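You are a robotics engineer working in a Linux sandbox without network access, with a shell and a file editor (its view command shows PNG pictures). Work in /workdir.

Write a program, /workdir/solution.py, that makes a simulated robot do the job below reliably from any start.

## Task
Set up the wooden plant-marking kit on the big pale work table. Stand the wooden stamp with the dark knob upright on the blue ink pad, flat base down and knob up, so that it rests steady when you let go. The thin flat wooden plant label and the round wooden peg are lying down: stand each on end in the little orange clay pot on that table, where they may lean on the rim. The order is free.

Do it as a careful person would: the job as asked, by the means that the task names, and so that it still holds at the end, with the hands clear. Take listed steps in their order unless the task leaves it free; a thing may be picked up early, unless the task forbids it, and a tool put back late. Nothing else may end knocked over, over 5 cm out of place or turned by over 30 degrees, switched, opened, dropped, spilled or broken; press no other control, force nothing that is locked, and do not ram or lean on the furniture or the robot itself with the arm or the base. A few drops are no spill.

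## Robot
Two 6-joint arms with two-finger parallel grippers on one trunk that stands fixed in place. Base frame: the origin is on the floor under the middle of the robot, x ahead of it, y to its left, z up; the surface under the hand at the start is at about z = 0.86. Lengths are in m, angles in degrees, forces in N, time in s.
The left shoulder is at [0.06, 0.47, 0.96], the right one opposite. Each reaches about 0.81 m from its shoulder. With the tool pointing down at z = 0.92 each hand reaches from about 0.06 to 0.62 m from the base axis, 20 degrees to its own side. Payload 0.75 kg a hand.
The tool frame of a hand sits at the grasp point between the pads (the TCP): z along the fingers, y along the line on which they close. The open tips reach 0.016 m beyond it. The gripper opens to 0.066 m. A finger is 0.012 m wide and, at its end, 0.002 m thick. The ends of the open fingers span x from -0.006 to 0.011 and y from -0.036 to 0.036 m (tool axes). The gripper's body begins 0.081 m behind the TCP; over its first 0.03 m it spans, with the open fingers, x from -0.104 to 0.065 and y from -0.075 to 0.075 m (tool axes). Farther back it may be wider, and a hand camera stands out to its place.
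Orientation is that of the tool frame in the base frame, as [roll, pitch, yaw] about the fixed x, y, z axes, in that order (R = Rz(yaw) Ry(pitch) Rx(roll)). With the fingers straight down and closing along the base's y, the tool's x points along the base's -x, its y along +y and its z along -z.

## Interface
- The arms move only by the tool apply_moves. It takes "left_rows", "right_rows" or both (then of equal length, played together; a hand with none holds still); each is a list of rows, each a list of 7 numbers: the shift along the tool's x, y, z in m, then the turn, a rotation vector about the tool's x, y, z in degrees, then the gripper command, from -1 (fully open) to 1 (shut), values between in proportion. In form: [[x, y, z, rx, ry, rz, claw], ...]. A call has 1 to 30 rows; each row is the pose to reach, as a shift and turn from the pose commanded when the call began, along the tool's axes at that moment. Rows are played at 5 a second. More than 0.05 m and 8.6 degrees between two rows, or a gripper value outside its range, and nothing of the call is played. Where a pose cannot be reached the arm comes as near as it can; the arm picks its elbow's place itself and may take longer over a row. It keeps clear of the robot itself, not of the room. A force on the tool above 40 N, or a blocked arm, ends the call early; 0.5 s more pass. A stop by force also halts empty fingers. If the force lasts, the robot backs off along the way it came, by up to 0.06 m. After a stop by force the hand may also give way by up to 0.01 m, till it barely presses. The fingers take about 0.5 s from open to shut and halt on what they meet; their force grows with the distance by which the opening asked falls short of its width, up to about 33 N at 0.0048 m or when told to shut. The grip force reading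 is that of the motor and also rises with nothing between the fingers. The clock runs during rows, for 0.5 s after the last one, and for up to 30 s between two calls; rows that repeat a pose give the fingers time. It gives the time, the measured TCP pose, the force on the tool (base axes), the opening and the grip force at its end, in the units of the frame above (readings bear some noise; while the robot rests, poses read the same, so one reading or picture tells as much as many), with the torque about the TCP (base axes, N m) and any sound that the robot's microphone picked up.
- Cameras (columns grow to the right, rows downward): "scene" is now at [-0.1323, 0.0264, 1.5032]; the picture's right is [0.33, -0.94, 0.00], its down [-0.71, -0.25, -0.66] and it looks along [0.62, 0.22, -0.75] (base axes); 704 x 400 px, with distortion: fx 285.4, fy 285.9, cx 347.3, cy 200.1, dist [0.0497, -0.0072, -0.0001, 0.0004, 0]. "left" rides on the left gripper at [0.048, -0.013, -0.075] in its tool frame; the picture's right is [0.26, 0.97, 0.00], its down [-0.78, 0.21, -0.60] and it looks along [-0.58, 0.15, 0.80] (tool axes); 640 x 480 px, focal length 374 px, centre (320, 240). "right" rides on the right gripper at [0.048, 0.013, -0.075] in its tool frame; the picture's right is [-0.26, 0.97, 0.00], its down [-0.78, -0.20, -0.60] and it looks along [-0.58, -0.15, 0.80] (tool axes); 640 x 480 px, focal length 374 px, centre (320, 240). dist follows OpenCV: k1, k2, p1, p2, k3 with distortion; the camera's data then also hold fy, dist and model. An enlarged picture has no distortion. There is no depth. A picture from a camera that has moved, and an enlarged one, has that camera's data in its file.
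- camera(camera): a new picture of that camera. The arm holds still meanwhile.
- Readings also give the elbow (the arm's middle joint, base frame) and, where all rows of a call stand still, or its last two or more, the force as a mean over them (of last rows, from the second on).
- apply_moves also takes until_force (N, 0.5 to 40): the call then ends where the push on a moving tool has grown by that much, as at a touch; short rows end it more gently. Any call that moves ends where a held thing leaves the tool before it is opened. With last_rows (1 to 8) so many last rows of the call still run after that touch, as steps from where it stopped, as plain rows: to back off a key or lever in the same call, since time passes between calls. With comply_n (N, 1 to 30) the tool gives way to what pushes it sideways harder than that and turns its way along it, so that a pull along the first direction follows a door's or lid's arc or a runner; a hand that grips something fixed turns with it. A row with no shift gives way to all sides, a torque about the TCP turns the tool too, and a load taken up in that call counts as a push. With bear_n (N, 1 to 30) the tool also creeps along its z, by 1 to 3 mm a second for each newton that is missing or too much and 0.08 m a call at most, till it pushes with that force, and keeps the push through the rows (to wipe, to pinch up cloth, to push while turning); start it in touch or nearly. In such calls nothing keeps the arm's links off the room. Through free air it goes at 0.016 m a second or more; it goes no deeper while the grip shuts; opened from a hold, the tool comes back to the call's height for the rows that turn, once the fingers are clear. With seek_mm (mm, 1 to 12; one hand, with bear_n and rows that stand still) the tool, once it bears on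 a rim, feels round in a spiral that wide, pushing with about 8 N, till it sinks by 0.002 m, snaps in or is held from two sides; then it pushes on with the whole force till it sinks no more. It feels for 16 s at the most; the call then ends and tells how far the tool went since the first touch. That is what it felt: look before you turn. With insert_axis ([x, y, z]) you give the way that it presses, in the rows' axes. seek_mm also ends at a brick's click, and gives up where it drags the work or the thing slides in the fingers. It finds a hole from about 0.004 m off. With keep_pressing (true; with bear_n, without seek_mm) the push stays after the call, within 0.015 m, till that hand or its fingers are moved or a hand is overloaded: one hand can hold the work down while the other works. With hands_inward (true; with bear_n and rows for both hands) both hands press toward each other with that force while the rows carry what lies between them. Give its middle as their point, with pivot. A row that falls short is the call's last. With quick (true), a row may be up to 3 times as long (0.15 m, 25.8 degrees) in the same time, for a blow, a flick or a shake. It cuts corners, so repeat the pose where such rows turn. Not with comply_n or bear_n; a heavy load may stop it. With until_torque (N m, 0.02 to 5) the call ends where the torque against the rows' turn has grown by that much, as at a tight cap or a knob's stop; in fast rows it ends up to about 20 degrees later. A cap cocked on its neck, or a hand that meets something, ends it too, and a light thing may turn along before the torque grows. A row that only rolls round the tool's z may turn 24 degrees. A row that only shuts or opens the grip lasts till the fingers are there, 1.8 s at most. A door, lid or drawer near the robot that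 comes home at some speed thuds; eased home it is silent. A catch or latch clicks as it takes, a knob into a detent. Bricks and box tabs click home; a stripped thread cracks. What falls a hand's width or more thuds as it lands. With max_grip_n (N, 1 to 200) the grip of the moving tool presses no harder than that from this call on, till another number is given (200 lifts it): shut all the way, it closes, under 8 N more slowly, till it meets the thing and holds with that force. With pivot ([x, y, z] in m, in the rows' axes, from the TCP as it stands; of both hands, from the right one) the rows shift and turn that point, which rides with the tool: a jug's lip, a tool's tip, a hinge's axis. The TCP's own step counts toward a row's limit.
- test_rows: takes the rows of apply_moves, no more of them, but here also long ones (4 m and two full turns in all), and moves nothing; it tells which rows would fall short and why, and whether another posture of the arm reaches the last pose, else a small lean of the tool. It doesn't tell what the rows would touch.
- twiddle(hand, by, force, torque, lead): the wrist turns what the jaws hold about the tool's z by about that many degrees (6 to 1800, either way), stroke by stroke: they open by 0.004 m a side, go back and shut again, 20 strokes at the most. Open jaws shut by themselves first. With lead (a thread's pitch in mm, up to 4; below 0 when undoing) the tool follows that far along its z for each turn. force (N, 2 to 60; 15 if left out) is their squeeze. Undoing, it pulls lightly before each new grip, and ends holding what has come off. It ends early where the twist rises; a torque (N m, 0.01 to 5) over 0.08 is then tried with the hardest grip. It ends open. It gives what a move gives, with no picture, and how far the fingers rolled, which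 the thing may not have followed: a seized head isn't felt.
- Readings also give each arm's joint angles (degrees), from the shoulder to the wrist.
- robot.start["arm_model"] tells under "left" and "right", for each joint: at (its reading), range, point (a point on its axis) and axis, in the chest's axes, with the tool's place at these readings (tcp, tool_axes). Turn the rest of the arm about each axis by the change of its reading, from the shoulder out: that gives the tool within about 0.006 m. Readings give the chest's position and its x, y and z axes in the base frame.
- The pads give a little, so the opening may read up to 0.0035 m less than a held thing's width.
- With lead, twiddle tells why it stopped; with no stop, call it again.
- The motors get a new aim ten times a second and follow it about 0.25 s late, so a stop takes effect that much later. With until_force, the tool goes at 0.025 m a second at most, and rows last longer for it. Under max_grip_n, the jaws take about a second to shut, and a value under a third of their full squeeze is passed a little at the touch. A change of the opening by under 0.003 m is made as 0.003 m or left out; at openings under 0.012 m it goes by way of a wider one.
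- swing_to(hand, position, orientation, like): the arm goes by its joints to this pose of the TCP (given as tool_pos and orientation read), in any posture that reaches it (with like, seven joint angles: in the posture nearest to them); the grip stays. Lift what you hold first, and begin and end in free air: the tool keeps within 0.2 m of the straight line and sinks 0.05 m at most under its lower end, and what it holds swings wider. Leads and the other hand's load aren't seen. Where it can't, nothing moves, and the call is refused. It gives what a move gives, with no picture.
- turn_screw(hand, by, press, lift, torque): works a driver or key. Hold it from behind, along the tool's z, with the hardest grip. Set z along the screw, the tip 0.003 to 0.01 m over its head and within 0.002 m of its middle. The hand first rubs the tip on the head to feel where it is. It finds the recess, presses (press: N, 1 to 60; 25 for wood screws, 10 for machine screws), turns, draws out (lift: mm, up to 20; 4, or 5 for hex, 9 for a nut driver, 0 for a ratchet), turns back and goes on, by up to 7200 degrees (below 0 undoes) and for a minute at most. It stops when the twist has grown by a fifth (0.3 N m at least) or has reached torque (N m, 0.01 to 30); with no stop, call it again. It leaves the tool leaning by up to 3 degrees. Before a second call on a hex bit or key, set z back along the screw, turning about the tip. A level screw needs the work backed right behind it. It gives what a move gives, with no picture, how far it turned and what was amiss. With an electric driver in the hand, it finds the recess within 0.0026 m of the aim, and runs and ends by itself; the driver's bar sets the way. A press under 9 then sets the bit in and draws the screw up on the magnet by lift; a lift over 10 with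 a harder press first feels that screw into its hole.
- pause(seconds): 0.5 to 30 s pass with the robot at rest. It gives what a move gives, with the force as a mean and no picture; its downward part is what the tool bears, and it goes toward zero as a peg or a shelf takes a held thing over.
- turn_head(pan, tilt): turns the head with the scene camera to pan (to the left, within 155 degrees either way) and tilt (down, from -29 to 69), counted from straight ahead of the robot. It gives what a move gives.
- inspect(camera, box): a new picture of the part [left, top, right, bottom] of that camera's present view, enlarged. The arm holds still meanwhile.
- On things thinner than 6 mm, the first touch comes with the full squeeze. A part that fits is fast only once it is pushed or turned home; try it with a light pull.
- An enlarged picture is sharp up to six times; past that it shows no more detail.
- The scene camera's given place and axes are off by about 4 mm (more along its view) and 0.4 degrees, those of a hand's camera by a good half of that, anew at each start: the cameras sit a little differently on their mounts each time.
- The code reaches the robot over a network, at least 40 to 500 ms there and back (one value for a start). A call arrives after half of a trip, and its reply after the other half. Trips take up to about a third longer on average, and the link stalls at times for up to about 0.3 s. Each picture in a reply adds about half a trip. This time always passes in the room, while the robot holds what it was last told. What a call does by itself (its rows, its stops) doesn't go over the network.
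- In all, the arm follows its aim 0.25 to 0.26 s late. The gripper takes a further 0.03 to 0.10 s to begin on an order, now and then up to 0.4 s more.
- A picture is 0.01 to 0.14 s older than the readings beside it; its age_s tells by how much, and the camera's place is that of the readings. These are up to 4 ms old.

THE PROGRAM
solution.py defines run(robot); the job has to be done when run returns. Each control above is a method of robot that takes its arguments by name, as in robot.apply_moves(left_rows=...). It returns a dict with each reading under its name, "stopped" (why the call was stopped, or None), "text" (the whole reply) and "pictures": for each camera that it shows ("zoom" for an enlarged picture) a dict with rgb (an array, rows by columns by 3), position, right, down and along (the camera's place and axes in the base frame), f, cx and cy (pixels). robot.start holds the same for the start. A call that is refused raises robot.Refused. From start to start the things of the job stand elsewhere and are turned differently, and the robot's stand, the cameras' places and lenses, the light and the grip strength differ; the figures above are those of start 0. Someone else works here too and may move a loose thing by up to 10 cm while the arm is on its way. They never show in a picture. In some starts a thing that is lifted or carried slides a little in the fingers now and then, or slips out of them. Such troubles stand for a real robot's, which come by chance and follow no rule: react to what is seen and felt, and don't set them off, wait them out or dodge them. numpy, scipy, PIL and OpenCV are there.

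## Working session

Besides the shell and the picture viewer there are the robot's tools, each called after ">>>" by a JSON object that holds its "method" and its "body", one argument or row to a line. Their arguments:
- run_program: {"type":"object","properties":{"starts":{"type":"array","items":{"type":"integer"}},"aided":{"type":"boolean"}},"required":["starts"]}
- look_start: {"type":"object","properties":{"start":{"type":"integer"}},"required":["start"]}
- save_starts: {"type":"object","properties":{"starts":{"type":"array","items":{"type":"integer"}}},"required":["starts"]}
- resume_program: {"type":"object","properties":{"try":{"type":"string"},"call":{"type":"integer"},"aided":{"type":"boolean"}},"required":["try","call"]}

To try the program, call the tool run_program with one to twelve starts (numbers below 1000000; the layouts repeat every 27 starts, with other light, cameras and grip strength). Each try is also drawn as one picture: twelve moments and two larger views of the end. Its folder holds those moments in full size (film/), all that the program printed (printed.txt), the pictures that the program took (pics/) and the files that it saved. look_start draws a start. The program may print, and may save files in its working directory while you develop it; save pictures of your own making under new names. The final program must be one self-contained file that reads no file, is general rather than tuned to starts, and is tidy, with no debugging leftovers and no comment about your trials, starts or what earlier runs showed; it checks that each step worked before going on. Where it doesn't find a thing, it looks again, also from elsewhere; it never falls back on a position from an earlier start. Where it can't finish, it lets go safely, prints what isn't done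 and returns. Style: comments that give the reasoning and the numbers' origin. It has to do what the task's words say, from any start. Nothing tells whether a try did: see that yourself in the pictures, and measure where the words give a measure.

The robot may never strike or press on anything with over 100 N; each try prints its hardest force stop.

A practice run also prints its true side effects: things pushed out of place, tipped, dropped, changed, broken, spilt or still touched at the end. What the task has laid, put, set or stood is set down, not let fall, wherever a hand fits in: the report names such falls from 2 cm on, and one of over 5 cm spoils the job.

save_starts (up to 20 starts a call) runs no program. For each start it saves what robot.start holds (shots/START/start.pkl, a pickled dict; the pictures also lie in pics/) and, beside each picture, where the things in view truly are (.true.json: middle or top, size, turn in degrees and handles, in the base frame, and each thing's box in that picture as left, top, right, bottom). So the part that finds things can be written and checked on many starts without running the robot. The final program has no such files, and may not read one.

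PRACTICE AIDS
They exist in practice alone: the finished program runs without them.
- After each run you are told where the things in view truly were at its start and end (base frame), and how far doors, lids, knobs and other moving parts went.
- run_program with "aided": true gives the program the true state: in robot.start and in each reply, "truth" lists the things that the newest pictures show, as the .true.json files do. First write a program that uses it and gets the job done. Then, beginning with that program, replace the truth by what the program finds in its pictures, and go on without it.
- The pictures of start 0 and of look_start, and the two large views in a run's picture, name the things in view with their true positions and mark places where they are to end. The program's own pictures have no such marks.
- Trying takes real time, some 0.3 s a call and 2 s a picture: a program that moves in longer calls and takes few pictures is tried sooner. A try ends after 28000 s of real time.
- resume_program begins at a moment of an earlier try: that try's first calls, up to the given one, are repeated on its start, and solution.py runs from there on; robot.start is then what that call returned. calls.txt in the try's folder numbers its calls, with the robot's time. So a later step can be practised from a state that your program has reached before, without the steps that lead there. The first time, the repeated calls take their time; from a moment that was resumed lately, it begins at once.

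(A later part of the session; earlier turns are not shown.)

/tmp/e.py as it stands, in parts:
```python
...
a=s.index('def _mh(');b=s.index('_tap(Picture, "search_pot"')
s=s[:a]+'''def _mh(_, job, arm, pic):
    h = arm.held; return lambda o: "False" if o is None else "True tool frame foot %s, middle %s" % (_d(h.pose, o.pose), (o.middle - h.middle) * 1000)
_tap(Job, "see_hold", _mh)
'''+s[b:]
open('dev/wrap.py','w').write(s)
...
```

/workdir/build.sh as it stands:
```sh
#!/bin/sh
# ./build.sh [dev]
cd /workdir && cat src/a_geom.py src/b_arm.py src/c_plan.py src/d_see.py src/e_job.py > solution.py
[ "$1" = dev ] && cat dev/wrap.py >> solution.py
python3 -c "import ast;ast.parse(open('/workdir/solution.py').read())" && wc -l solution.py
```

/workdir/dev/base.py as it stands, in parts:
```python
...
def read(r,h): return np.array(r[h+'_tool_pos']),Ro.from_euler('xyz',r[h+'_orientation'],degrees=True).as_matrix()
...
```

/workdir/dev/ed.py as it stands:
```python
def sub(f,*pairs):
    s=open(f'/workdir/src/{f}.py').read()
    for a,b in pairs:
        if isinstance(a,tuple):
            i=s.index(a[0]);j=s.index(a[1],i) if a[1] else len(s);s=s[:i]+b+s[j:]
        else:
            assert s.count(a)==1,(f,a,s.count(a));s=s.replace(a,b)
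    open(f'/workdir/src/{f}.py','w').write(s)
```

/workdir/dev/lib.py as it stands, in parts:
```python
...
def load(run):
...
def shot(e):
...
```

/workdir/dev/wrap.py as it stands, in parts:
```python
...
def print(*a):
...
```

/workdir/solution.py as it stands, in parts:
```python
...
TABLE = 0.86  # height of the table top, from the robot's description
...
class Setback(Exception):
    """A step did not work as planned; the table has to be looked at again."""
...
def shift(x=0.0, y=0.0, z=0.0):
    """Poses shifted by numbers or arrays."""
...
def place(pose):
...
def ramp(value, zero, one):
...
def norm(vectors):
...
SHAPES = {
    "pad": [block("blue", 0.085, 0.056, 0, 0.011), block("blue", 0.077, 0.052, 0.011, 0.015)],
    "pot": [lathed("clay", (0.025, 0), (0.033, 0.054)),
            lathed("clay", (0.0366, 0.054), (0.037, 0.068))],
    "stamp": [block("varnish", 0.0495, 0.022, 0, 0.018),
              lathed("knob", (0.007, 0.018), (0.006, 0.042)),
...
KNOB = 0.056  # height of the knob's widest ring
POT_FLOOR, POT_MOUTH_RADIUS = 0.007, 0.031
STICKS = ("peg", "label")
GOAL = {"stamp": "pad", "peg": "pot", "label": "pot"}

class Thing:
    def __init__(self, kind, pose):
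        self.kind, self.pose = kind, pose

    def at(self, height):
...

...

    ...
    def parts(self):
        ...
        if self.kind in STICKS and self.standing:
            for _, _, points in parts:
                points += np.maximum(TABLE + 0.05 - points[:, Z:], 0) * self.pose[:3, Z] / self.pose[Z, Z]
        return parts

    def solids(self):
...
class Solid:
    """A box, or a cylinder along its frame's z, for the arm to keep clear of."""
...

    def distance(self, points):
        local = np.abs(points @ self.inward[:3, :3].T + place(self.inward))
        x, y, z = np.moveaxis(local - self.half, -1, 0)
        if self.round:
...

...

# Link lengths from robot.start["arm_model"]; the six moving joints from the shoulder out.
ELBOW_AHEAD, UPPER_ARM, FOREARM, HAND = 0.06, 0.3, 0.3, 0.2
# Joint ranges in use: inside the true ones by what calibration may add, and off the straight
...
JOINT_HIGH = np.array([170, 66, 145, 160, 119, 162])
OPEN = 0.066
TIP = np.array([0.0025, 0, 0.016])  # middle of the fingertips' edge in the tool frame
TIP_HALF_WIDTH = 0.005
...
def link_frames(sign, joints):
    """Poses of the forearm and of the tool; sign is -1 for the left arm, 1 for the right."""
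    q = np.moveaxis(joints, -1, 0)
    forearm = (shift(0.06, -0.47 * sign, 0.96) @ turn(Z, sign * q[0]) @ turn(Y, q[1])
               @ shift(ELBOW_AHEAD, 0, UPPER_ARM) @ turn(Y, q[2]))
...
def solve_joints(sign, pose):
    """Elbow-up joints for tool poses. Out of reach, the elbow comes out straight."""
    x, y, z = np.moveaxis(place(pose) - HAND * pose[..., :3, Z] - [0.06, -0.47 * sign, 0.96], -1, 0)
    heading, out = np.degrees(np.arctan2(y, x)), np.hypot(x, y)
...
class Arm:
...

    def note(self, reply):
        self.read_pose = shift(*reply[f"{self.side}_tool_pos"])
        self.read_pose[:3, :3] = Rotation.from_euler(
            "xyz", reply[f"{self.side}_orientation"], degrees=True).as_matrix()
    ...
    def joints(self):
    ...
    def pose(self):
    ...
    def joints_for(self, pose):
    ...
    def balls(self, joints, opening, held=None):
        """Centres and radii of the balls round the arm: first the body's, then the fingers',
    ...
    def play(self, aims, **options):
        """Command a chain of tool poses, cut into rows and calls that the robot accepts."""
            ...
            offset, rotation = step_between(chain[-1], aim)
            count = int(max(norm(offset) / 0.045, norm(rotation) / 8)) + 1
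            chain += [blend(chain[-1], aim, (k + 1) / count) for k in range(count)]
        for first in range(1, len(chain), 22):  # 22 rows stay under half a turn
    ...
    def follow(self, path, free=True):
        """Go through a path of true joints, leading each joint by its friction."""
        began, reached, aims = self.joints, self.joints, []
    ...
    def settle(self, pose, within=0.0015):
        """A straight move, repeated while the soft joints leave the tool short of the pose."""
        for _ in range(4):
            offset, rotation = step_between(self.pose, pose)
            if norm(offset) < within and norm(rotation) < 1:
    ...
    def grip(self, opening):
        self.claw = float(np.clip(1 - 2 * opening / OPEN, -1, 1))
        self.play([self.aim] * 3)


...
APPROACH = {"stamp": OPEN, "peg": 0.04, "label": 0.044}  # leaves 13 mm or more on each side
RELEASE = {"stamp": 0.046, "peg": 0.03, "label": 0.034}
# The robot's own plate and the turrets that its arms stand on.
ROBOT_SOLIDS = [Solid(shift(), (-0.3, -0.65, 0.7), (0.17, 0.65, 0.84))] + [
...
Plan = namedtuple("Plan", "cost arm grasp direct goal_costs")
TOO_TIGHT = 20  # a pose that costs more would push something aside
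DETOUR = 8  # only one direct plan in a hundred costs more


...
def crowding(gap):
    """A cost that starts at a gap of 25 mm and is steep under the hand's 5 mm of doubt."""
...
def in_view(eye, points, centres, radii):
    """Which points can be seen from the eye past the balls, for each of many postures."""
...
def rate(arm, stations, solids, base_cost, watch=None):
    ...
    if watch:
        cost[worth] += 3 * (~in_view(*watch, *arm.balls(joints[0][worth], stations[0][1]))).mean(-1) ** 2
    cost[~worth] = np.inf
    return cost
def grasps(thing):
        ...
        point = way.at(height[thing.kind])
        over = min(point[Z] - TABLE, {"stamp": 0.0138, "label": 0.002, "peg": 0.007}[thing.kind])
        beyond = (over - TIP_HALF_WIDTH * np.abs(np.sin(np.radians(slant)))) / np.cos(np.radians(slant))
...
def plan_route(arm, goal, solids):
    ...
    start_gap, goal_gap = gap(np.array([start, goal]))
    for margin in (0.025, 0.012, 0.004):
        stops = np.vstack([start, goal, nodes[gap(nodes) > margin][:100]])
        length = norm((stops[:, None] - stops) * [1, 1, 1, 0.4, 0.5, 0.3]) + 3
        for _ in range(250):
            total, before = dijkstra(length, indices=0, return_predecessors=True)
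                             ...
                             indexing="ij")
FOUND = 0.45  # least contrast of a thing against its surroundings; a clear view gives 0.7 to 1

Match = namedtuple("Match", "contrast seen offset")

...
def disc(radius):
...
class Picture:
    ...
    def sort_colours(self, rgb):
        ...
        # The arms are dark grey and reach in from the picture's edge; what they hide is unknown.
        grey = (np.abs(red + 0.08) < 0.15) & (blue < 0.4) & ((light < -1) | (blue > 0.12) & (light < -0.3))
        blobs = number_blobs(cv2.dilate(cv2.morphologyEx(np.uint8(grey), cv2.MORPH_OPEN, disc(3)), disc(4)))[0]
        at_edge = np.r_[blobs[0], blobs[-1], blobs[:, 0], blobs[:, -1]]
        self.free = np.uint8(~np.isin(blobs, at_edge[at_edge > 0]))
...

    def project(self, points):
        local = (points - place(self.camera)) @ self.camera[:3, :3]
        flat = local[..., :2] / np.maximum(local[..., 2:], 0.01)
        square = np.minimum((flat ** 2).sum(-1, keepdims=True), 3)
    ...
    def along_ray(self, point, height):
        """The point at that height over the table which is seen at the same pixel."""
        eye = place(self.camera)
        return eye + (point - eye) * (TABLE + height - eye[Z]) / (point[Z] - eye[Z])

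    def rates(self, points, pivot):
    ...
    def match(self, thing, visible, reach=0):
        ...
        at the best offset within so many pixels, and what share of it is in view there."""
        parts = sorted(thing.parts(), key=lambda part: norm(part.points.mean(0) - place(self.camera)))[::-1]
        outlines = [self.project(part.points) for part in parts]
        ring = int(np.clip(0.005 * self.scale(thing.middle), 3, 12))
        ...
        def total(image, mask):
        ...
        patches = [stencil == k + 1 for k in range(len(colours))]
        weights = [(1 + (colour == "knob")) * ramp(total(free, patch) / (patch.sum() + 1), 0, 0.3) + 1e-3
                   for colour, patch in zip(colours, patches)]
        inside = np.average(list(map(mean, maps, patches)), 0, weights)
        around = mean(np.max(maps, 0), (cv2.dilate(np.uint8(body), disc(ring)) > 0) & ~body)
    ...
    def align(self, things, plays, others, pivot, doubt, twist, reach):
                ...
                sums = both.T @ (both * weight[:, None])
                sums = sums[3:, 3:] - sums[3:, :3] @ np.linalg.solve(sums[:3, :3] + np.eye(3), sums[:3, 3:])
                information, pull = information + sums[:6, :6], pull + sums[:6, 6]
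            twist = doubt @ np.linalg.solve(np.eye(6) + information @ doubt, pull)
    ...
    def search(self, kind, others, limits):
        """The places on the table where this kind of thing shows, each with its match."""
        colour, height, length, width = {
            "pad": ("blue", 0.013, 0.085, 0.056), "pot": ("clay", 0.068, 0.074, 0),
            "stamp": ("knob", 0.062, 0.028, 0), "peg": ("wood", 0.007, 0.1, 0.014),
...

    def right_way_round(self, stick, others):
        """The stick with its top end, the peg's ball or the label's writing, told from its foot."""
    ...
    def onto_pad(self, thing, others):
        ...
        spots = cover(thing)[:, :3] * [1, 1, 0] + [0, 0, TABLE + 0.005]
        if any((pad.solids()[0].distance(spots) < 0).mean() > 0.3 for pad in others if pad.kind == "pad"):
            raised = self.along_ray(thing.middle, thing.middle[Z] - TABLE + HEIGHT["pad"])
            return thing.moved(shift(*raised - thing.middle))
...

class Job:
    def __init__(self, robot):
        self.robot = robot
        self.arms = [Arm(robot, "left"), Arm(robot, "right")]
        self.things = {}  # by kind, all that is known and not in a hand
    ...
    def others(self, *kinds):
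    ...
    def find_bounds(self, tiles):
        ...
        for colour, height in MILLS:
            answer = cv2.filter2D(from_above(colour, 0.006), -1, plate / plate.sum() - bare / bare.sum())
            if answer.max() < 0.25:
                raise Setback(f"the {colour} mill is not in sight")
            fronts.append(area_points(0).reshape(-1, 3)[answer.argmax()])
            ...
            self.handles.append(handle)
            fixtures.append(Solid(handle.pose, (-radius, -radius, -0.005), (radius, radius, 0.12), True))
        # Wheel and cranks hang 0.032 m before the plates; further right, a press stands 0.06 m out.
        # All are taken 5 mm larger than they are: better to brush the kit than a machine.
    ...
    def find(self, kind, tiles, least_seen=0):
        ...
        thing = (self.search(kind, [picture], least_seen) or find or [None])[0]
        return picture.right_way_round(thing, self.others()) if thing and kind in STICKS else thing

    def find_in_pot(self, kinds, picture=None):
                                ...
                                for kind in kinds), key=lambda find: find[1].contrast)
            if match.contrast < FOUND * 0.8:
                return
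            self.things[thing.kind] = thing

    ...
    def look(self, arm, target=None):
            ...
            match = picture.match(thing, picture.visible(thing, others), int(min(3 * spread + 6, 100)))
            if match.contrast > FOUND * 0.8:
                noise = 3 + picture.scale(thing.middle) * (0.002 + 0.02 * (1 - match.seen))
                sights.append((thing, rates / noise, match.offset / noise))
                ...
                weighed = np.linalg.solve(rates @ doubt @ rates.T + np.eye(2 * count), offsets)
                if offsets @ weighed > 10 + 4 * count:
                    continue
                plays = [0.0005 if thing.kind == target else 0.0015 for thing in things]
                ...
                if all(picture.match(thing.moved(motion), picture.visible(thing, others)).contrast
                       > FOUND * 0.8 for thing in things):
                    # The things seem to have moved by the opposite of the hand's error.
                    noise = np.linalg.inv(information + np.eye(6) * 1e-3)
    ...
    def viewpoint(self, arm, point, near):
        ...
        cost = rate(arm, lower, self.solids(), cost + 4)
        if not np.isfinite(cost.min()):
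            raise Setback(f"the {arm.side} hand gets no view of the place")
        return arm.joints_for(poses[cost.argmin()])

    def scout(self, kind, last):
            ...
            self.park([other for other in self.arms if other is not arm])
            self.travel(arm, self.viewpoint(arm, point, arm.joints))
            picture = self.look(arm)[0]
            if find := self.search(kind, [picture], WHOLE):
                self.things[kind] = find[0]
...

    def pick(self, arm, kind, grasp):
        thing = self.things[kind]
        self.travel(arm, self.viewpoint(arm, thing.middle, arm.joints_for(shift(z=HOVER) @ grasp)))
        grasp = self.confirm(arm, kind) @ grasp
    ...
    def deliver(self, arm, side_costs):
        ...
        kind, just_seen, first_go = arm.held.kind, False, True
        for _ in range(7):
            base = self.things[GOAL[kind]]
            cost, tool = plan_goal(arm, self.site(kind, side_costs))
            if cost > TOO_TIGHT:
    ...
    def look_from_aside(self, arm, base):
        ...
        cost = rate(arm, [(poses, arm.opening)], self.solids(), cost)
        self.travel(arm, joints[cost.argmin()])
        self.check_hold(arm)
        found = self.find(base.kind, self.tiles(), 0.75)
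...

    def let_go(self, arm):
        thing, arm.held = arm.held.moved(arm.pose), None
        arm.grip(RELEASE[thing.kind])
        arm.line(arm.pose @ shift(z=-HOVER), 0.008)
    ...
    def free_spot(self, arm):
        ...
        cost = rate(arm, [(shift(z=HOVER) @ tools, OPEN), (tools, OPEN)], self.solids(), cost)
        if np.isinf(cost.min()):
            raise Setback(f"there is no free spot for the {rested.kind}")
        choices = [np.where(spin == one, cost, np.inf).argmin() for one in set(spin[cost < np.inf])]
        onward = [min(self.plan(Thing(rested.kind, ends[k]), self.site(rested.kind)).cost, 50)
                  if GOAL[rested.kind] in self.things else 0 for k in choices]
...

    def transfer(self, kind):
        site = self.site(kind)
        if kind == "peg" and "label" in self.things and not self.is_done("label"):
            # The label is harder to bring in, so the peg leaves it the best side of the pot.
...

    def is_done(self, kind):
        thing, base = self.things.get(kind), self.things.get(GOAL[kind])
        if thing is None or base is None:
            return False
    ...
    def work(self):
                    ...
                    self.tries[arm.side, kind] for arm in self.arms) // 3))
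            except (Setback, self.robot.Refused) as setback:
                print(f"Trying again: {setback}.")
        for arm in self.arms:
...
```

View /workdir/runs/023_start105/film.png

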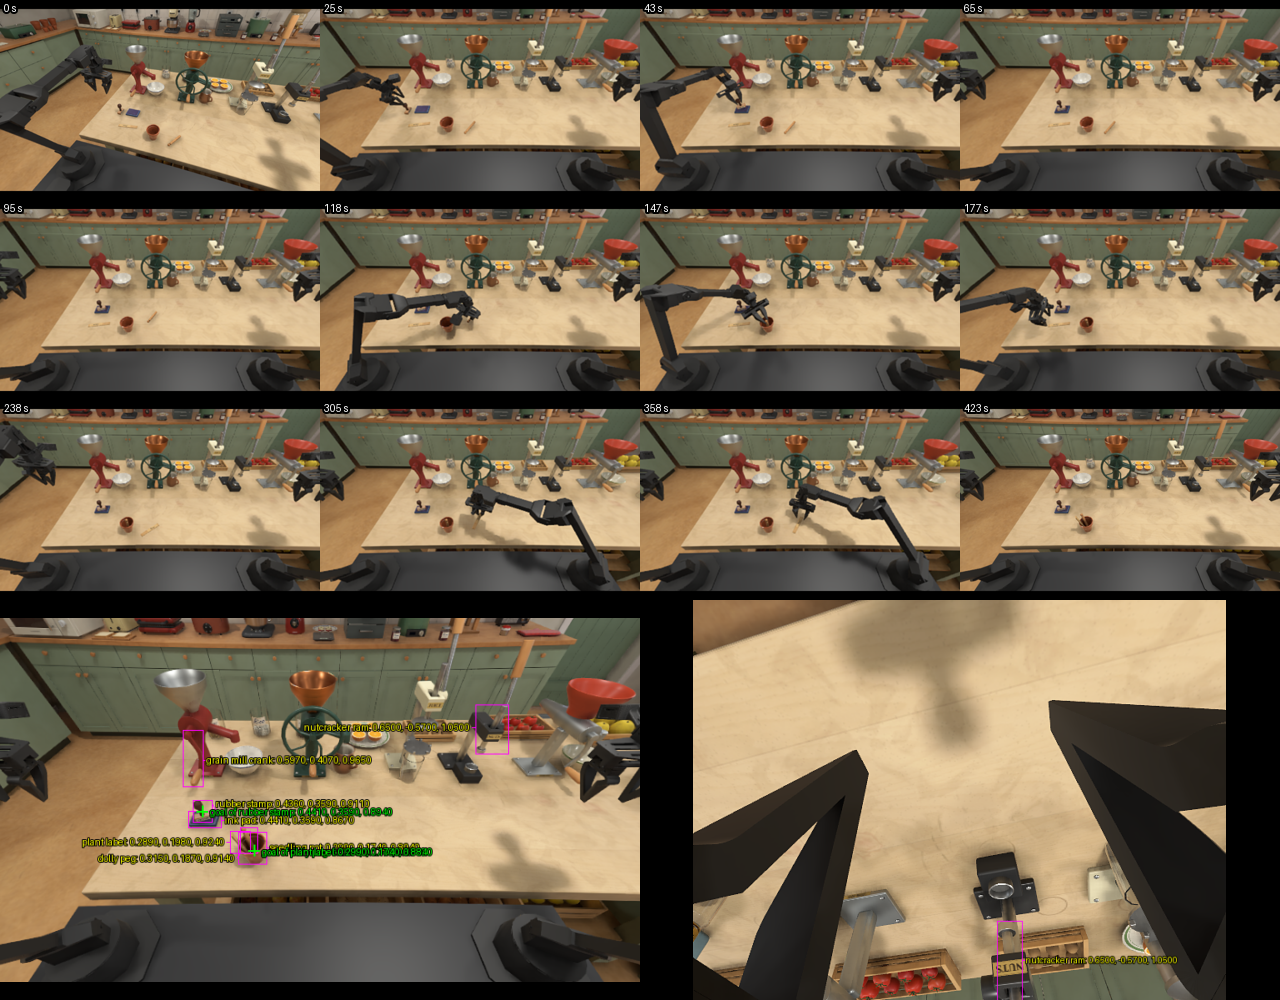

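```bash
cd /workdir && sed -n '121,200p' runs/023_start105/events.txt | grep -v -e confirm -e 'find ' | cut -c1-160; python3 - <<'E'
import pickle,numpy as np
L=pickle.load(open('/workdir/runs/023_start105/log.pkl','rb'))
last={}
for e in L:
    r=e['rep']
    if not isinstance(r,dict) or not(84<=e['n']<=105 or 212<=e['n']<=245):continue
    s=''
    for t in r.get('truth') or []:
        if t['name'] in('dolly peg','seedling pot','plant label'):
            v=f"{t['name'].split()[1]} {np.round(np.array(t['centre'])*1000).astype(int)} t{t['tilt']}"
            if last.get(t['name'])!=v:s+=' | '+v
            last[t['name']]=v
    if s:print(e['n'],s)
E
```

```text
147 241.7 search_pot peg [289.9 165.8 916.9] lean 2 c0.61 s0.91
147 241.7 plan_transfer left label cost 9.1 tilt 10 
147 241.7 plan_transfer right label cost 8.0 tilt 10 DETOUR
149 256.8 travel right [ 96.   8. 104. -48.  63.  50.] miss [-0.   0.9  0.3 -0.7  0.2  0.5] open 0.0660
150 256.8 look right label ['label', 'pot'] [-11.2   7.3   9.9] mm [ 1.4 -1.6  2.1] deg
152 264.2 travel right [ 65.  47.  44.  -9.  94. 117.] miss [-0.1 -0.1 -0.8 -0.4  0.6 -0.5] open 0.0660
153 265.8 grip 0.044 -> 0.0439 0.2 N
154 265.8 look right label ['label'] [ 1.3 -1.3 -3.8] mm [-0.3 -0.5 -0.5] deg
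156 268.7 settle [310.3   8.5 897.1] miss [-0.7  1.1 -1.2] mm [-0.1  0.2  0.2] deg
157 268.7 look right label ['label'] [ 0.6 -0.5 -1.2] mm [-0.2 -0.1 -0.3] deg
161 273.5 settle [311.1  10.3 891.1] miss [1.6 2.3 7.8] mm [ 1.1 -0.6  0.2] deg
170 282.6 lower True [0.7 2.2 1.7] mm [0.1 0.  0.1] deg F [-10.9, -22.0, -1.0] steps [-7.  -1.6 -1.6 -5.3 -1.3 -3.3  0.   0.   0.2]
171 284.2 grip 0.000 -> 0.0168 33.1 N
172 286.3 free_spot label [316.  -0. 862.] lean 90
173 304.9 travel right [ 60.  42.  53. -10.  84.  83.] miss [ 0.1 -0.3  0.4  0.3 -0.4  0.2] open 0.0168
174 306.3 settle [358.1 -15.2 891.3] miss [ 0.9 -0.3  2.2] mm [-0.1  0.2 -0.2] deg
179 311.3 lower True [ 1.6 -2.5  0.4] mm [-0.1 -0.1 -0.4] deg F [-5.0, -7.5, 2.0] steps [-10.6  -5.    0.   -0.1   0. ]
180 312.9 grip 0.034 -> 0.0338 0.1 N
184 323.9 travel right [-21. -24.  94.   0. 110. -21.] miss [-0.5 -1.7  0.7  0.6  0.5 -0.7] open 0.0338
185 325.5 grip 0.066 -> 0.0658 0.0 N
190 325.5 search_pot peg [289.7 165.6 916.9] lean 2 c0.61 s0.92
190 325.5 plan_transfer left label cost 9.3 tilt 35 
190 325.5 plan_transfer right label cost 8.3 tilt 10 
192 340.0 travel right [ 80.  16.  93. -37.  64.  24.] miss [ 0.2 -0.6  0.2 -0.  -0.8  0.9] open 0.0658
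193 340.0 look right label ['label', 'pot', 'stamp'] [-4.3  1.   3. ] mm [-0.2  0.2 -0.1] deg
195 346.9 travel right [51. 47. 45. 10. 91. 74.] miss [ 0.6  0.7 -1.7 -1.   0.9 -0.7] open 0.0658
196 348.5 grip 0.044 -> 0.0437 0.1 N
197 348.5 look right label ['label'] [ 3.4  1.2 -0.7] mm [ 0.4 -0.2  0.2] deg
200 352.4 settle [363.6 -20.6 896.2] miss [ 1.4  0.2 -0.1] mm [-0.1  0.  -0.4] deg
201 352.4 look right label ['label'] [ 0.6  0.3 -0.8] mm [-0.  -0.   0.1] deg
203 354.8 settle [364.9 -19.  890.2] miss [ 0.5 -0.3  1.3] mm [ 0.4 -0.3  0.1] deg
210 361.8 lower True [1.4 1.4 1.6] mm [ 0.6 -0.4  0.1] deg F [-5.0, -6.6, 1.2] steps [-3.5 -0.7 -4.8 -2.8 -1.7 -0.1  0. ]
211 363.6 grip 0.000 -> 0.0168 32.9 N
212 365.6 plan_goal cost 9.1 tilt 91
214 375.2 travel right [  51.   47.   56.   97.   67. -105.] miss [-0.   0.3 -0.2 -1.  -0.5  1. ] open 0.0168
215 375.2 look right pot [] [0. 0. 0.] mm [0. 0. 0.] deg
216 375.2 in_place True pot
216 375.2 see_hold True tool frame foot [-3.5  4.2 14.7] mm [-0.2 -7.6  0.5] deg, middle [-1.6  3.7  7. ]
216 375.2 plan_goal cost 7.3 tilt 83
217 377.5 travel right [ 51.  46.  52.  86.  66. -96.] miss [ 0.  -0.5  1.1  0.1  0.2 -0.6] open 0.0168
218 377.5 look right pot [] [0. 0. 0.] mm [0. 0. 0.] deg
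219 377.5 in_place True pot
219 377.5 see_hold True tool frame foot [ 0.3  0.1 -0.5] mm [-0.1  0.5 -0. ] deg, middle [0.2 0.1 0. ]
221 380.6 settle [ 307.6  136.1 1062. ] miss [ 0.  -0.5  2. ] mm [ 0.  -0.1 -0.1] deg
225 385.8 settle [311.8 128.  987. ] miss [1.7 0.4 2.6] mm [ 0.4 -0.2 -0.1] deg
226 385.8 see_hold True tool frame foot [-0.7 -0.2  1.7] mm [ 0.2 -0.8  0.1] deg, middle [-0.5 -0.2  0.9]
226 385.8 in_place False pot
228 389.8 travel right [ 51.  45.  48.  85.  66. -92.] miss [ 0.1 -0.1  0.1 -0.1 -0.1  0.1] open 0.0168
232 389.8 search_pot peg [309.2 179.3 912.3] lean 155 c0.53 s0.88
233 389.8 see_hold True tool frame foot [ 0.2 -0.8 -0.1] mm [-0.1 -0.2 -0.4] deg, middle [ 0.3 -0.4 -0.3]
233 389.8 look_from_aside 
233 389.8 plan_goal cost 3.8 tilt 65
234 394.9 travel right [ 60.  38.  54.  56.  45. -75.] miss [ 0.   0.2  0.2  0.3  0.4 -0.1] open 0.0168
235 394.9 look right pot [] [0. 0. 0.] mm [0. 0. 0.] deg
236 394.9 in_place True pot
236 394.9 see_hold True tool frame foot [ 1.5  2.1 -0.4] mm [-0.3  0.2 -0. ] deg, middle [ 1.5  2.1 -0.2]
238 397.9 settle [ 283.   169.5 1068.8] miss [0.  1.5 2.1] mm [ 0.6 -0.1 -0.4] deg
239 400.1 settle [275.2 174.2 993.8] miss [0.4 1.3 2.1] mm [ 0.1 -0.3  0.3] deg
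240 400.1 see_hold True tool frame foot [-1.  -1.   3.1] mm [-0.2 -1.  -0.5] deg, middle [-0.7 -0.5  2.1]
240 400.1 in_place True pot
243 403.7 lower False [-0.6  0.3 -4.4] mm [-0.2 -0.2  0.3] deg F [0.2, -1.7, 3.7] steps [-10.9  -2.5  -2.9]
244 405.2 grip 0.034 -> 0.0338 0.1 N
247 416.4 travel right [-21. -24.  95.   0. 109. -21.] miss [-0.7 -2.3  0.3  1.1 -0.1 -0.9] open 0.0338
248 418.0 grip 0.066 -> 0.0658 0.1 N
84  | peg [ 295  157 1008] t83 | pot [298 170 894] t0 | label [328 345 862] t0
85  | peg [ 295  156 1008] t84
86  | peg [ 295  156 1007] t84
87  | peg [ 289  168 1009] t84
88  | peg [ 288  169 1003] t84
89  | peg [284 161 931] t83
90  | peg [281 162 928] t84
92  | peg [281 162 925] t84
93  | peg [281 163 922] t84 | pot [297 170 894] t0
94  | peg [280 163 919] t84 | pot [296 170 894] t0
95  | peg [280 164 917] t84 | pot [295 170 894] t0
96  | peg [284 164 916] t88
97  | peg [285 166 915] t90
212  | label [324   0 905] t2
213  | label [249  72 941] t63
214  | peg [307 177 910] t122 | label [ 293  164 1011] t108
217  | label [ 295  157 1014] t101
220  | label [ 298  160 1022] t102
221  | label [ 298  160 1018] t101
222  | peg [316 188 914] t111 | pot [300 174 894] t0 | label [302 153 935] t101
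223  | peg [316 187 914] t110 | label [303 151 934] t101
224  | label [304 153 947] t102
225  | label [303 153 945] t102
227  | label [ 296  160 1019] t101
228  | label [ 295  159 1049] t101
230  | label [ 295  159 1050] t101
232  | label [ 295  159 1051] t101
234  | label [ 285  179 1010] t82
235  | label [ 285  179 1009] t82
237  | label [ 288  182 1022] t83
238  | label [ 289  183 1017] t83
239  | label [281 188 943] t83
241  | label [279 187 932] t82
242  | label [279 187 929] t82
243  | peg [315 187 914] t110 | pot [299 174 894] t0 | label [280 186 926] t82
244  | label [289 198 924] t74
```

```bash
cd /workdir && cat dev/lib.py | head -50; cat dev/wrap.py | head -60; python3 - <<'E'
import pickle,numpy as np,glob,re
out=[]
for d in sorted(glob.glob('/workdir/runs/02[23]*')):
    L=pickle.load(open(d+'/log.pkl','rb'));ev=open(d+'/events.txt').read()
    for kind,name,op in(('peg','dolly peg','0.030'),('label','plant label','0.034')):
        for m in re.finditer(r'^ *(\d+) +[\d.]+ grip '+op,ev,re.M):
            n=int(m.group(1));tr=[]
            for e in L:
                r=e['rep']
                if isinstance(r,dict) and n-3<=e['n']<=n+6:
                    for t in r.get('truth') or []:
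                        if t['name']==name:tr.append((e['n'],abs(90-t['tilt'])))
            b=[v for k,v in tr if k<n];a=[v for k,v in tr if k>n]
            if b and b[-1]<60:out.append((kind,b[-1],a[-1] if a else None))
for k in('peg','label'):print(k,sorted((b,a) for kk,b,a in out if kk==k))
E
```

```text
import sys,json,glob,pickle,time,os
sys.path.insert(0,'/workdir');from mont import mont
exec(''.join(open(f'/workdir/src/{f}.py').read() for f in('a_geom','b_arm','c_plan','d_see','e_job')))
np.set_printoptions(precision=2,suppress=True,linewidth=200)
exec(open('/workdir/dev/tp.py').read().split('\n',3)[3].split('if __name__')[0])
exec('def drawn'+open('/workdir/dev/ts.py').read().split('def drawn')[1].split('if __name__')[0])
def load(run):
    d=glob.glob(f'/workdir/runs/{run}*')[0];L=pickle.load(open(d+'/log.pkl','rb'));return {e['n']:e for e in L}
def shot(e):
    p=list(e['pics'].values())[0];return dict(p,rgb=cv2.imdecode(p['rgb'],1))
def picture(e):
    k=list(e['pics'])[0];C=np.eye(4)
    if k in('left','right'):
        a=e['arms'][k];sg=-1 if k=='left' else 1
        C=shift(*a['error'][6:])@link_frames(sg,solve_joints(sg,a['read'])+a['error'][:6])[1]@np.linalg.inv(a['read'])
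    return Picture(shot(e),C)
def known(e):
    T={k:Thing(k,p) for k,p in e['things'].items()}
    for k,a in e['arms'].items():
        sg=-1 if k=='left' else 1
        if a['held']:T[a['held'][0]]=Thing(a['held'][0],shift(*a['error'][6:])@link_frames(sg,solve_joints(sg,a['read'])+a['error'][:6])[1]@a['held'][1])
    return T
def ab(rgb):
    r,g,b=np.moveaxis(np.log(cv2.GaussianBlur(np.float32(rgb),(0,0),1)+4),-1,0);a=r-g;b=b-g;m=(g>np.percentile(g,60))
    a-=np.median(a[m]);b-=np.median(b[m])
    return [np.uint8(np.clip(128+x*500,0,255))[...,None].repeat(3,2) for x in(a,b)]
def show(items,cols=4,scale=.6,maps=True):
    ims=[];lab=[]
    for r,ns in items:
        L=load(r)
        for n in ns:
            e=L[n];P=picture(e);ims+=[drawn(shot(e),P,known(e).values())]+[cmap(P)]*maps;lab+=[f'{r} {n}']*(1+maps)
    mont(ims,cols,'/workdir/v/a.png',scale,lab)


# ======== development wrapper ========
import pickle, traceback, builtins, time
np.set_printoptions(precision=1, suppress=True, linewidth=200)
_LOG, _EV, _ST = [], [], {"n": 0, "t": 0, "truth": {}}
def _say(*a):
    _EV.append("%3d %5.1f " % (_ST["n"], _ST["t"]) + " ".join(str(x) for x in a))
_print = builtins.print
def print(*a):
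    _say("PRINT", *a); _print(_ST["n"], *a)
class _Robot:
    def __init__(s, r): s._r = r; s.start = r.start; s.Refused = r.Refused
    def __getattr__(s, name):
        f = getattr(s._r, name)
        def call(**kw):
            rep = f(**kw); _ST["n"] += 1; _ST["t"] = rep.get("clock", _ST["t"])
            job = _ST.get("job")
            e = dict(n=_ST["n"], name=name, kw=kw, rep={k: v for k, v in rep.items() if k not in ("text", "pictures")}, pics={})
            for k, p in rep.get("pictures", {}).items():
                e["pics"][k] = dict(p, rgb=cv2.imencode(".png", p["rgb"])[1])
            if job and e["pics"]:
                e["things"] = {k: t.pose for k, t in job.things.items() if t}
                e["arms"] = {a.side: dict(error=a.error, doubt=a.doubt, read=a.read_pose, held=a.held and (a.held.kind, a.held.pose)) for a in job.arms}
            if rep.get("stopped"): _say("STOPPED", rep["stopped"])
            _LOG.append(e); return rep
        return call
def _tap(cls, name, tell):
    f = getattr(cls, name) if cls else globals()[name]
    def g(*a, **k):
        before = tell(None, *a, **k); out = f(*a, **k); _say(name, before(out)); return out
    setattr(cls, name, g) if cls else globals().__setitem__(name, g)
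def _d(a, b):
    return "%s mm %s deg" % ((place(b) - place(a)) * 1000, np.degrees(Rotation.from_matrix(b[:3, :3] @ a[:3, :3].T).as_rotvec()))
def _th(t): return "None" if t is None else "%s %s lean %.0f" % (t.kind, t.middle * 1000, t.lean)
def _look(_, job, arm, target=None):
    p = arm.pose; return lambda o: "%s %s %s %s" % (arm.side, target, sorted(o[1]), _d(p, arm.pose))
_tap(Job, "look", _look)
_tap(Job, "find", lambda _, j, k, *t: lambda o: _th(o))
_tap(Job, "find_bounds", lambda _, j, t: lambda o: "front %.3f back %.3f %s" % (j.front, j.back, [(place(np.linalg.inv(s.inward)) * 1000, s.half[0]) for s in j.fixtures[:2]]))
_tap(Job, "in_place", lambda _, j, t, p, a: lambda o: "%s %s" % (o, t.kind))
_tap(Job, "confirm", lambda _, j, a, k: lambda o: place(o) * 1000)
def _mh(_, job, arm, pic):
    h = arm.held; return lambda o: "False" if o is None else "True tool frame foot %s, middle %s" % (_d(h.pose, o.pose), (o.middle - h.middle) * 1000)
_tap(Job, "see_hold", _mh)
_tap(Picture, "search_pot", lambda _, p, k, *a: lambda o: "%s c%.2f s%.2f" % (_th(o[0]), o[1].contrast, o[1].seen))
_tap(Job, "look_from_aside", lambda _, j, a, b: lambda o: "")
_tap(Arm, "settle", lambda _, a, pose, *r: lambda o: "%s miss %s" % (place(pose) * 1000, _d(pose, a.pose)))
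def _lo(_, a, pose, d):
    p = a.pose; n = len(_LOG); z0 = a.read_pose[2, 3]
    return lambda o: "%s %s F %s steps %s" % (o, _d(pose, a.pose), _LOG[-1]["rep"][a.side + "_wrist_force"], np.diff([z0] + [e["rep"][a.side + "_tool_pos"][2] for e in _LOG[n:]]) * 1000)
_tap(Arm, "lower", _lo)
_tap(Arm, "grip", lambda _, a, o_: lambda o: "%.3f -> %.4f %s N" % (o_, a.opening, _LOG[-1]["rep"][a.side + "_grasp_force"]))
_tap(Job, "travel", lambda _, j, a, q, *r: lambda o: "%s %s miss %s open %.4f" % (a.side, q.round(), a.joints - q, a.opening))
_tl = lambda T: np.degrees(np.arccos(-T[2, 2]))
_tap(None, "plan_transfer", lambda _, a, t, *r: lambda o: "%s %s cost %.1f tilt %.0f %s" % (a.side, t.kind, o.cost, _tl(o.grasp), "" if o.direct else "DETOUR"))
_tap(None, "plan_goal", lambda _, a, *r: lambda o: "cost %.1f tilt %.0f" % (o[0], _tl(o[1])))
def _fs(_, job, arm):
    n = len(_EV)
    def tell(o):
peg [(0, 2), (6, 0), (7, 10), (7, 12), (8, 13), (8, 18), (9, 9), (9, 10), (9, 14), (10, 13), (10, 13), (10, 15), (11, 11), (11, 13), (11, 13), (11, 13), (11, 14), (11, 14), (11, 16), (12, 12), (12, 14), (12, 16), (14, 19), (15, 18)]
label [(6, 22), (6, 26), (7, 21), (8, 16), (9, 13), (9, 20), (9, 23), (9, 26), (10, 18), (10, 20), (10, 22), (10, 23), (10, 25), (11, 11), (11, 14), (11, 17), (11, 17), (11, 20), (11, 23), (11, 23), (12, 18), (13, 15), (14, 18), (15, 25)]
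```

```bash
cd /workdir && cat > dev/mill.py <<'E'
exec(open('/workdir/dev/lib.py').read())
x, y = np.meshgrid(*[np.arange(-36, 37) * CELL] * 2, indexing="ij")
plate = (x >= 0) & (x < 0.024) & (np.abs(y) < 0.055)
bare = (x > -0.024) & (x < 0.024) & (np.abs(y) < 0.07) & ~plate
R=[]
for d in sorted(glob.glob('/workdir/runs/02[0-3]*')+glob.glob('/workdir/runs/019*')):
    L=pickle.load(open(d+'/log.pkl','rb'));T=[Picture(shot(e)) for e in L if e['name']=='inspect' and e['n']<8][:2]
    r=[]
    for c in('green','red'):
        a=cv2.filter2D(np.max([t.from_above(c,.006) for t in T],0),-1,plate/plate.sum()-bare/bare.sum())
        i,j=np.unravel_index(a.argmax(),a.shape);b=a.copy();b[np.hypot(AREA_X-AREA_X[i,j],AREA_Y-AREA_Y[i,j])<.08]=0
        r+=[a.max(),b.max()]
    R.append(r)
R=np.array(R);print(len(R));print('min',R.min(0),'max',R.max(0),'least lead',(R[:,0]-R[:,1]).min(),(R[:,2]-R[:,3]).min())
print(np.sort(R[:,0])[:8],np.sort(R[:,2])[:8])
E
python3 dev/mill.py; sed -n 60,100p dev/wrap.py
```

```text
60
min [0.45 0.14 0.56 0.12] max [0.76 0.33 0.64 0.31] least lead 0.15696245 0.28190082
[0.45 0.46 0.48 0.48 0.48 0.49 0.49 0.49] [0.56 0.56 0.57 0.57 0.57 0.57 0.57 0.57]
    def tell(o):
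        del _EV[n:]; return "%s" % _th(arm.held.moved(o))
    return tell
_tap(Job, "free_spot", _fs)
_init = Job.__init__
def _init2(s, r): _init(s, r); _ST["job"] = s
Job.__init__ = _init2
_run = run
def run(robot):
    t0 = time.process_time()
    try: _run(_Robot(robot))
    except Exception: _say(traceback.format_exc()); _print(traceback.format_exc()[-900:])
    finally:
        _say("cpu %.0f" % (time.process_time() - t0))
        open("events.txt", "w").write("\n".join(_EV) + "\n"); pickle.dump(_LOG, open("log.pkl", "wb"))
```

```bash
cd /workdir && cp -r src dev/src_023 && cat > /tmp/e.py <<'E'
exec(open('dev/ed.py').read())
sub('c_plan',
('''TOO_TIGHT = 20  # a pose that costs more would push something aside
DETOUR = 8  # only one direct plan in a hundred costs more
''','''# Costs are in units of a mild drawback, such as one joint at the end of its range.
TOO_TIGHT = 20  # more is over 35 mm of overlap by crowding(), or several serious drawbacks
DETOUR = 8  # an extra pick is worth it to spare the hand an overlap of 7 mm


def cheapest(cost, complaint):
    """The index of the least cost, if any is finite."""
    if np.isinf(cost.min()):
        raise Setback(complaint)
    return cost.argmin()
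'''))
sub('e_job',
('''        if not np.isfinite(cost.min()):
            raise Setback(f"the {arm.side} hand gets no view of the place")
        return arm.joints_for(poses[cost.argmin()])
''','''        return arm.joints_for(poses[cheapest(cost, f"the {arm.side} hand gets no view of the place")])
'''),
('''            self.travel(arm, self.viewpoint(arm, point, arm.joints))
            picture = self.look(arm)[0]
''','''            try:
                route = plan_route(arm, self.viewpoint(arm, point, arm.joints), self.solids())
            except Setback:  # out of this arm's reach; the other points overlap it
                continue
            arm.follow(route)
            picture = self.look(arm)[0]
'''),
('''        self.travel(arm, joints[cost.argmin()])
''','''        self.travel(arm, joints[cheapest(cost, f"the {arm.side} hand cannot move aside")])
'''),
('''        if np.isinf(cost.min()):
            raise Setback(f"there is no free spot for the {rested.kind}")
        choices = [np.where(spin == one, cost, np.inf).argmin() for one in set(spin[cost < np.inf])]
''','''        # Planning the way on is slow, so only the best spot for each turn gets that.
        choices = [np.where(spin == one, cost, np.inf).argmin() for one in set(spin[cost < np.inf])]
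        if not choices:
            raise Setback(f"there is no free spot for the {rested.kind}")
'''),
('''            except (Setback, self.robot.Refused) as setback:
''','''            # The last two kinds of error come from fitting outlines to a useless picture.
            except (Setback, self.robot.Refused, ValueError, cv2.error) as setback:
'''))
E
python3 /tmp/e.py && ./build.sh && awk 'length>104{print FILENAME": "FNR": "length}' src/*.py; python3 - <<'E'
import ast,re,collections
s=open('/workdir/solution.py').read();t=ast.parse(s)
words=collections.Counter(re.findall(r'[A-Za-z_]\w*',s))
for n in ast.walk(t):
    if isinstance(n,(ast.FunctionDef,ast.ClassDef)) and words[n.name]<2:print('unused def',n.name)
    if isinstance(n,ast.FunctionDef):
        loads={x.id for x in ast.walk(n) if isinstance(x,ast.Name) and isinstance(x.ctx,ast.Load)}
        stores={x.id for x in ast.walk(n) if isinstance(x,ast.Name) and isinstance(x.ctx,ast.Store)}
        for a in [a.arg for a in n.args.args]+list(stores):
            if a not in loads and a not in('self','_'):print('unused',n.name,a)
        if not ast.get_docstring(n) and len(n.body)>3:print('no doc',n.name)
for n in t.body:
    if isinstance(n,ast.Assign):
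        for x in ast.walk(n.targets[0]):
            if isinstance(x,ast.Name) and words[x.id]<2:print('unused const',x.id)
    if isinstance(n,(ast.Import,ast.ImportFrom)):
        for a in n.names:
            if words[a.asname or a.name]<2:print('unused import',a.name)
E
```

```text
1628 solution.py
src/a_geom.py: 188: 106
src/c_plan.py: 83: 105
src/d_see.py: 85: 107
src/d_see.py: 86: 111
src/d_see.py: 142: 108
src/d_see.py: 171: 105
src/d_see.py: 234: 108
src/d_see.py: 383: 106
src/e_job.py: 72: 105
src/e_job.py: 82: 105
no doc distance
no doc __init__
no doc note
no doc __init__
no doc project
unused right_way_round others
no doc __init__
no doc pick
no doc let_go
no doc transfer
no doc is_done
```

```bash
cd /workdir && cat > /tmp/e.py <<'E'
exec(open('dev/ed.py').read())
sub('a_geom',
('''            for _, _, points in parts:
                points += np.maximum(TABLE + 0.05 - points[:, Z:], 0) * self.pose[:3, Z] / self.pose[Z, Z]
''','''            upward = self.pose[:3, Z] / self.pose[Z, Z]
            for _, _, points in parts:
                points += np.maximum(TABLE + 0.05 - points[:, Z:], 0) * upward
'''),
('''POT_FLOOR, POT_MOUTH_RADIUS = 0.007, 0.031
''','''POT_FLOOR, POT_MOUTH_RADIUS = 0.007, 0.031  # the clay is 6 to 7 mm thick
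'''),
('''    def distance(self, points):
''','''    def distance(self, points):
        """From its surface, below zero inside."""
'''),
('''class Thing:
''','''class Thing:
    """One of the SHAPES at a pose."""

'''))
sub('b_arm',
('''# Link lengths from robot.start["arm_model"]; the six moving joints from the shoulder out.
''','''# Shoulder and link lengths as in robot.start["arm_model"]. Six joints move, counted from the
# shoulder out; sign is -1 for the left arm and 1 for its mirror image, the right.
SHOULDER = np.array([0.06, -0.47, 0.96])
'''),
('''OPEN = 0.066
''','''OPEN = 0.066  # this and the fingertips are from the gripper's description
'''),
('''    """Poses of the forearm and of the tool; sign is -1 for the left arm, 1 for the right."""
''','''    """Poses of the forearm and of the tool."""
'''),
('shift(0.06, -0.47 * sign, 0.96)','shift(*SHOULDER * [1, sign, 1])'),
('- [0.06, -0.47 * sign, 0.96], -1, 0)','- SHOULDER * [1, sign, 1], -1, 0)'),
('''    def note(self, reply):
''','''    def note(self, reply):
        """Take this arm's readings from a reply."""
'''),
('''            count = int(max(norm(offset) / 0.045, norm(rotation) / 8)) + 1
''','''            count = int(max(norm(offset) / 0.045, norm(rotation) / 8)) + 1  # limits: 0.05 and 8.6
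'''),
('''        """Go through a path of true joints, leading each joint by its friction."""''',
 '''        """Go through a path of true joints, leading each joint by its friction."""'''),
('''        self.play([self.aim] * 3)
''','''        self.play([self.aim] * 3)  # 0.6 s, and the fingers take 0.5
'''),
('''        """A straight move, repeated while the soft joints leave the tool short of the pose."""
''','''        """A straight move, repeated while the soft joints leave the tool short of the pose.
        Friction hardly lets them come closer than 1.5 mm."""
'''))
sub('c_plan',
('''# Costs are in units of a mild drawback, such as one joint at the end of its range.
TOO_TIGHT = 20  # more is over 35 mm of overlap by crowding(), or several serious drawbacks
DETOUR = 8  # an extra pick is worth it to spare the hand an overlap of 7 mm
''','''# Costs are weights, not measures: 1 is a mild drawback, such as a joint at the end of its range,
# and 5 is the hand's balls just touching something.
DETOUR = 8  # an extra pick is worth it where they would overlap by some millimetres
TOO_TIGHT = 20  # beyond all slack in the balls and solids, so something would be pushed aside
'''),
('''        cost[worth] += 3 * (~in_view(*watch, *arm.balls(joints[0][worth], stations[0][1]))).mean(-1) ** 2
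''','''        hidden = ~in_view(*watch, *arm.balls(joints[0][worth], stations[0][1]))
        cost[worth] += 3 * hidden.mean(-1) ** 2
'''),
('''RELEASE = {"stamp": 0.046, "peg": 0.03, "label": 0.034}
''','''RELEASE = {"stamp": 0.046, "peg": 0.03, "label": 0.034}  # frees it by 8 mm on each side
'''),
('''        over = min(point[Z] - TABLE,''','''        # The tips reach past the thing's axis by half its thickness, unless it lies on a slope.
        over = min(point[Z] - TABLE,'''),
('''    for margin in (0.025, 0.012, 0.004):
''','''    for margin in (0.025, 0.012, 0.004):  # a moving hand trails, so as wide a berth as can be had
'''),
('''        length = norm((stops[:, None] - stops) * [1, 1, 1, 0.4, 0.5, 0.3]) + 3
''','''        length = norm((stops[:, None] - stops) * [1, 1, 1, 0.4, 0.5, 0.3]) + 3  # the wrist is light
'''))
sub('d_see',
('''        grey = (np.abs(red + 0.08) < 0.15) & (blue < 0.4) & ((light < -1) | (blue > 0.12) & (light < -0.3))
        blobs = number_blobs(cv2.dilate(cv2.morphologyEx(np.uint8(grey), cv2.MORPH_OPEN, disc(3)), disc(4)))[0]
''','''        dark = (light < -1) | (blue > 0.12) & (light < -0.3)
        grey = np.uint8((np.abs(red + 0.08) < 0.15) & (blue < 0.4) & dark)
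        blobs = number_blobs(cv2.dilate(cv2.morphologyEx(grey, cv2.MORPH_OPEN, disc(3)), disc(4)))[0]
'''),
('''    def project(self, points):
''','''    def project(self, points):
        """Pixels of points; those behind the camera land far outside the picture."""
'''),
('''        parts = sorted(thing.parts(), key=lambda part: norm(part.points.mean(0) - place(self.camera)))[::-1]
''','''        eye = place(self.camera)
        parts = sorted(thing.parts(), key=lambda part: norm(part.points.mean(0) - eye))[::-1]
'''),
('''        weights = [(1 + (colour == "knob")) * ramp(total(free, patch) / (patch.sum() + 1), 0, 0.3) + 1e-3
                   for colour, patch in zip(colours, patches)]
''','''        shares = [total(free, patch) / (patch.sum() + 1) for patch in patches]
        weights = [(1 + (colour == "knob")) * ramp(share, 0, 0.3) + 1e-3
                   for colour, share in zip(colours, shares)]
'''),
('''                sums = sums[3:, 3:] - sums[3:, :3] @ np.linalg.solve(sums[:3, :3] + np.eye(3), sums[:3, 3:])
''','''                explained = sums[3:, :3] @ np.linalg.solve(sums[:3, :3] + np.eye(3), sums[:3, 3:])
                sums = sums[3:, 3:] - explained
'''),
('''        if any((pad.solids()[0].distance(spots) < 0).mean() > 0.3 for pad in others if pad.kind == "pad"):
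''','''        tins = [other.solids()[0] for other in others if other.kind == "pad"]
        if any((tin.distance(spots) < 0).mean() > 0.3 for tin in tins):
'''),
('def right_way_round(self, stick, others):','def right_way_round(self, stick):'),
('''        colour, height, length, width = {
''','''        colour, height, length, width = {  # the most telling patch of each of the SHAPES
'''))
sub('e_job',
('right_way_round(thing, self.others())','right_way_round(thing)'),
('''        bare = (x > -0.024) & (x < 0.024) & (np.abs(y) < 0.07) & ~plate
''','''        bare = (x > -0.024) & (x < 0.024) & (np.abs(y) < 0.07) & ~plate
        stencil = plate / plate.sum() - bare / bare.sum()
'''),
('''            answer = cv2.filter2D(from_above(colour, 0.006), -1, plate / plate.sum() - bare / bare.sum())
            if answer.max() < 0.25:
''','''            answer = cv2.filter2D(from_above(colour, 0.006), -1, stencil)
            if answer.max() < 0.25:  # half of what a plate gives with the wheel before it
'''),
('''            fixtures.append(Solid(handle.pose, (-radius, -radius, -0.005), (radius, radius, 0.12), True))
''','''            low, high = (-radius, -radius, -0.005), (radius, radius, 0.12)
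            fixtures.append(Solid(handle.pose, low, high, True))
'''),
('''    def pick(self, arm, kind, grasp):
''','''    def pick(self, arm, kind, grasp):
        """Close in on the thing, seeing at each of three stops that it is still there, and lift it."""
'''),
('''    def let_go(self, arm):
''','''    def let_go(self, arm):
        """Open just enough, and draw back along the fingers so that they brush nothing."""
'''),
('''    def transfer(self, kind):
''','''    def transfer(self, kind):
        """Take one thing to its base, or if no grasp allows that, to a handier spot."""
'''),
('''    def is_done(self, kind):
''','''    def is_done(self, kind):
        """Whether the thing was last seen as the job wants it."""
'''),
('''class Job:
''','''class Job:
    """What is known of the table, and the steps of the work."""

'''),
('''        for _ in range(7):
            base = self.things[GOAL[kind]]
''','''        for _ in range(7):  # one pass as a rule; each new look or plan takes another
            base = self.things[GOAL[kind]]
'''),
('''            if match.contrast < FOUND * 0.8:
                return
''','''            if match.contrast < FAINT:
                return
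'''),
('''            if match.contrast > FOUND * 0.8:
''','''            if match.contrast > FAINT:
'''),
('''                       > FOUND * 0.8 for thing in things):
''','''                       > FAINT for thing in things):
'''),
('''                if offsets @ weighed > 10 + 4 * count:
''','''                if offsets @ weighed > 10 + 4 * count:  # chi-square at 99.9 per cent
'''))
sub('d_see',('''a clear view gives 0.7 to 1
''','''a clear view gives 0.7 to 1
FAINT = 0.36  # enough for a thing that is expected at that very place
'''))
E
python3 /tmp/e.py && grep -n "free=\|, free)\|pace" src/*.py; ./build.sh && awk 'length>104{print FILENAME": "FNR": "length}' src/*.py; grep -n -i -E "start [0-9]|trial|run [0-9]|debug|layout|earlier|truth|open\(|pickle" solution.py
```

```text
src/a_geom.py:119:    a = np.linspace(0, 2 * np.pi, 20, endpoint=False)
src/b_arm.py:24:FOREARM_BALLS = np.array([(0, 0, z, 0.04) for z in np.linspace(0, 0.25, 6)])
src/b_arm.py:159:    def follow(self, path, free=True):
src/b_arm.py:176:    def line(self, pose, pace=0.012, free=True):
src/b_arm.py:180:        count = int(max(norm(offset) / pace, norm(rotation) / 4)) + 1
src/b_arm.py:182:        self.follow(self.joints_for(np.array(poses)), free)
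src/b_arm.py:236:        balls = [(0, y, z, 0.004) for y in (-0.006, 0.006) for z in np.linspace(0.003, 0.117, 10)]
src/b_arm.py:238:        balls = [(0, 0, z, 0.007) for z in np.linspace(0.006, 0.094, 9)]
src/c_plan.py:146:        spin, x, y = grid(np.arange(0, 360, 7.5), [-0.01, 0, 0.01], np.linspace(-0.012, 0.012, 5))
src/c_plan.py:162:    shares = np.linspace(0, 1, 4) if kind in STICKS else [0]
src/c_plan.py:225:    poses = arm.pose_at(np.linspace(a, b, 9))
src/c_plan.py:229:    return np.linspace(a, b, int(rows) + 2)[1:]
src/c_plan.py:257:                fine = np.linspace(stops[a], stops[b], 30)
src/d_see.py:226:        for reach in np.geomspace(max(reach, 4), 4, 6):
src/d_see.py:249:        across, along = np.meshgrid(np.linspace(-0.008, 0.008, 7), np.arange(-0.1, length + 0.1, 0.001))
src/d_see.py:368:            y, z = grid([-0.0062, -0.0055, 0.0055, 0.0062], np.linspace(0.0838, 0.0868, 5))
src/d_see.py:371:            y, z = grid(np.linspace(-0.005, 0.005, 8), np.linspace(0.065, 0.105, 40))
1654 solution.py
```

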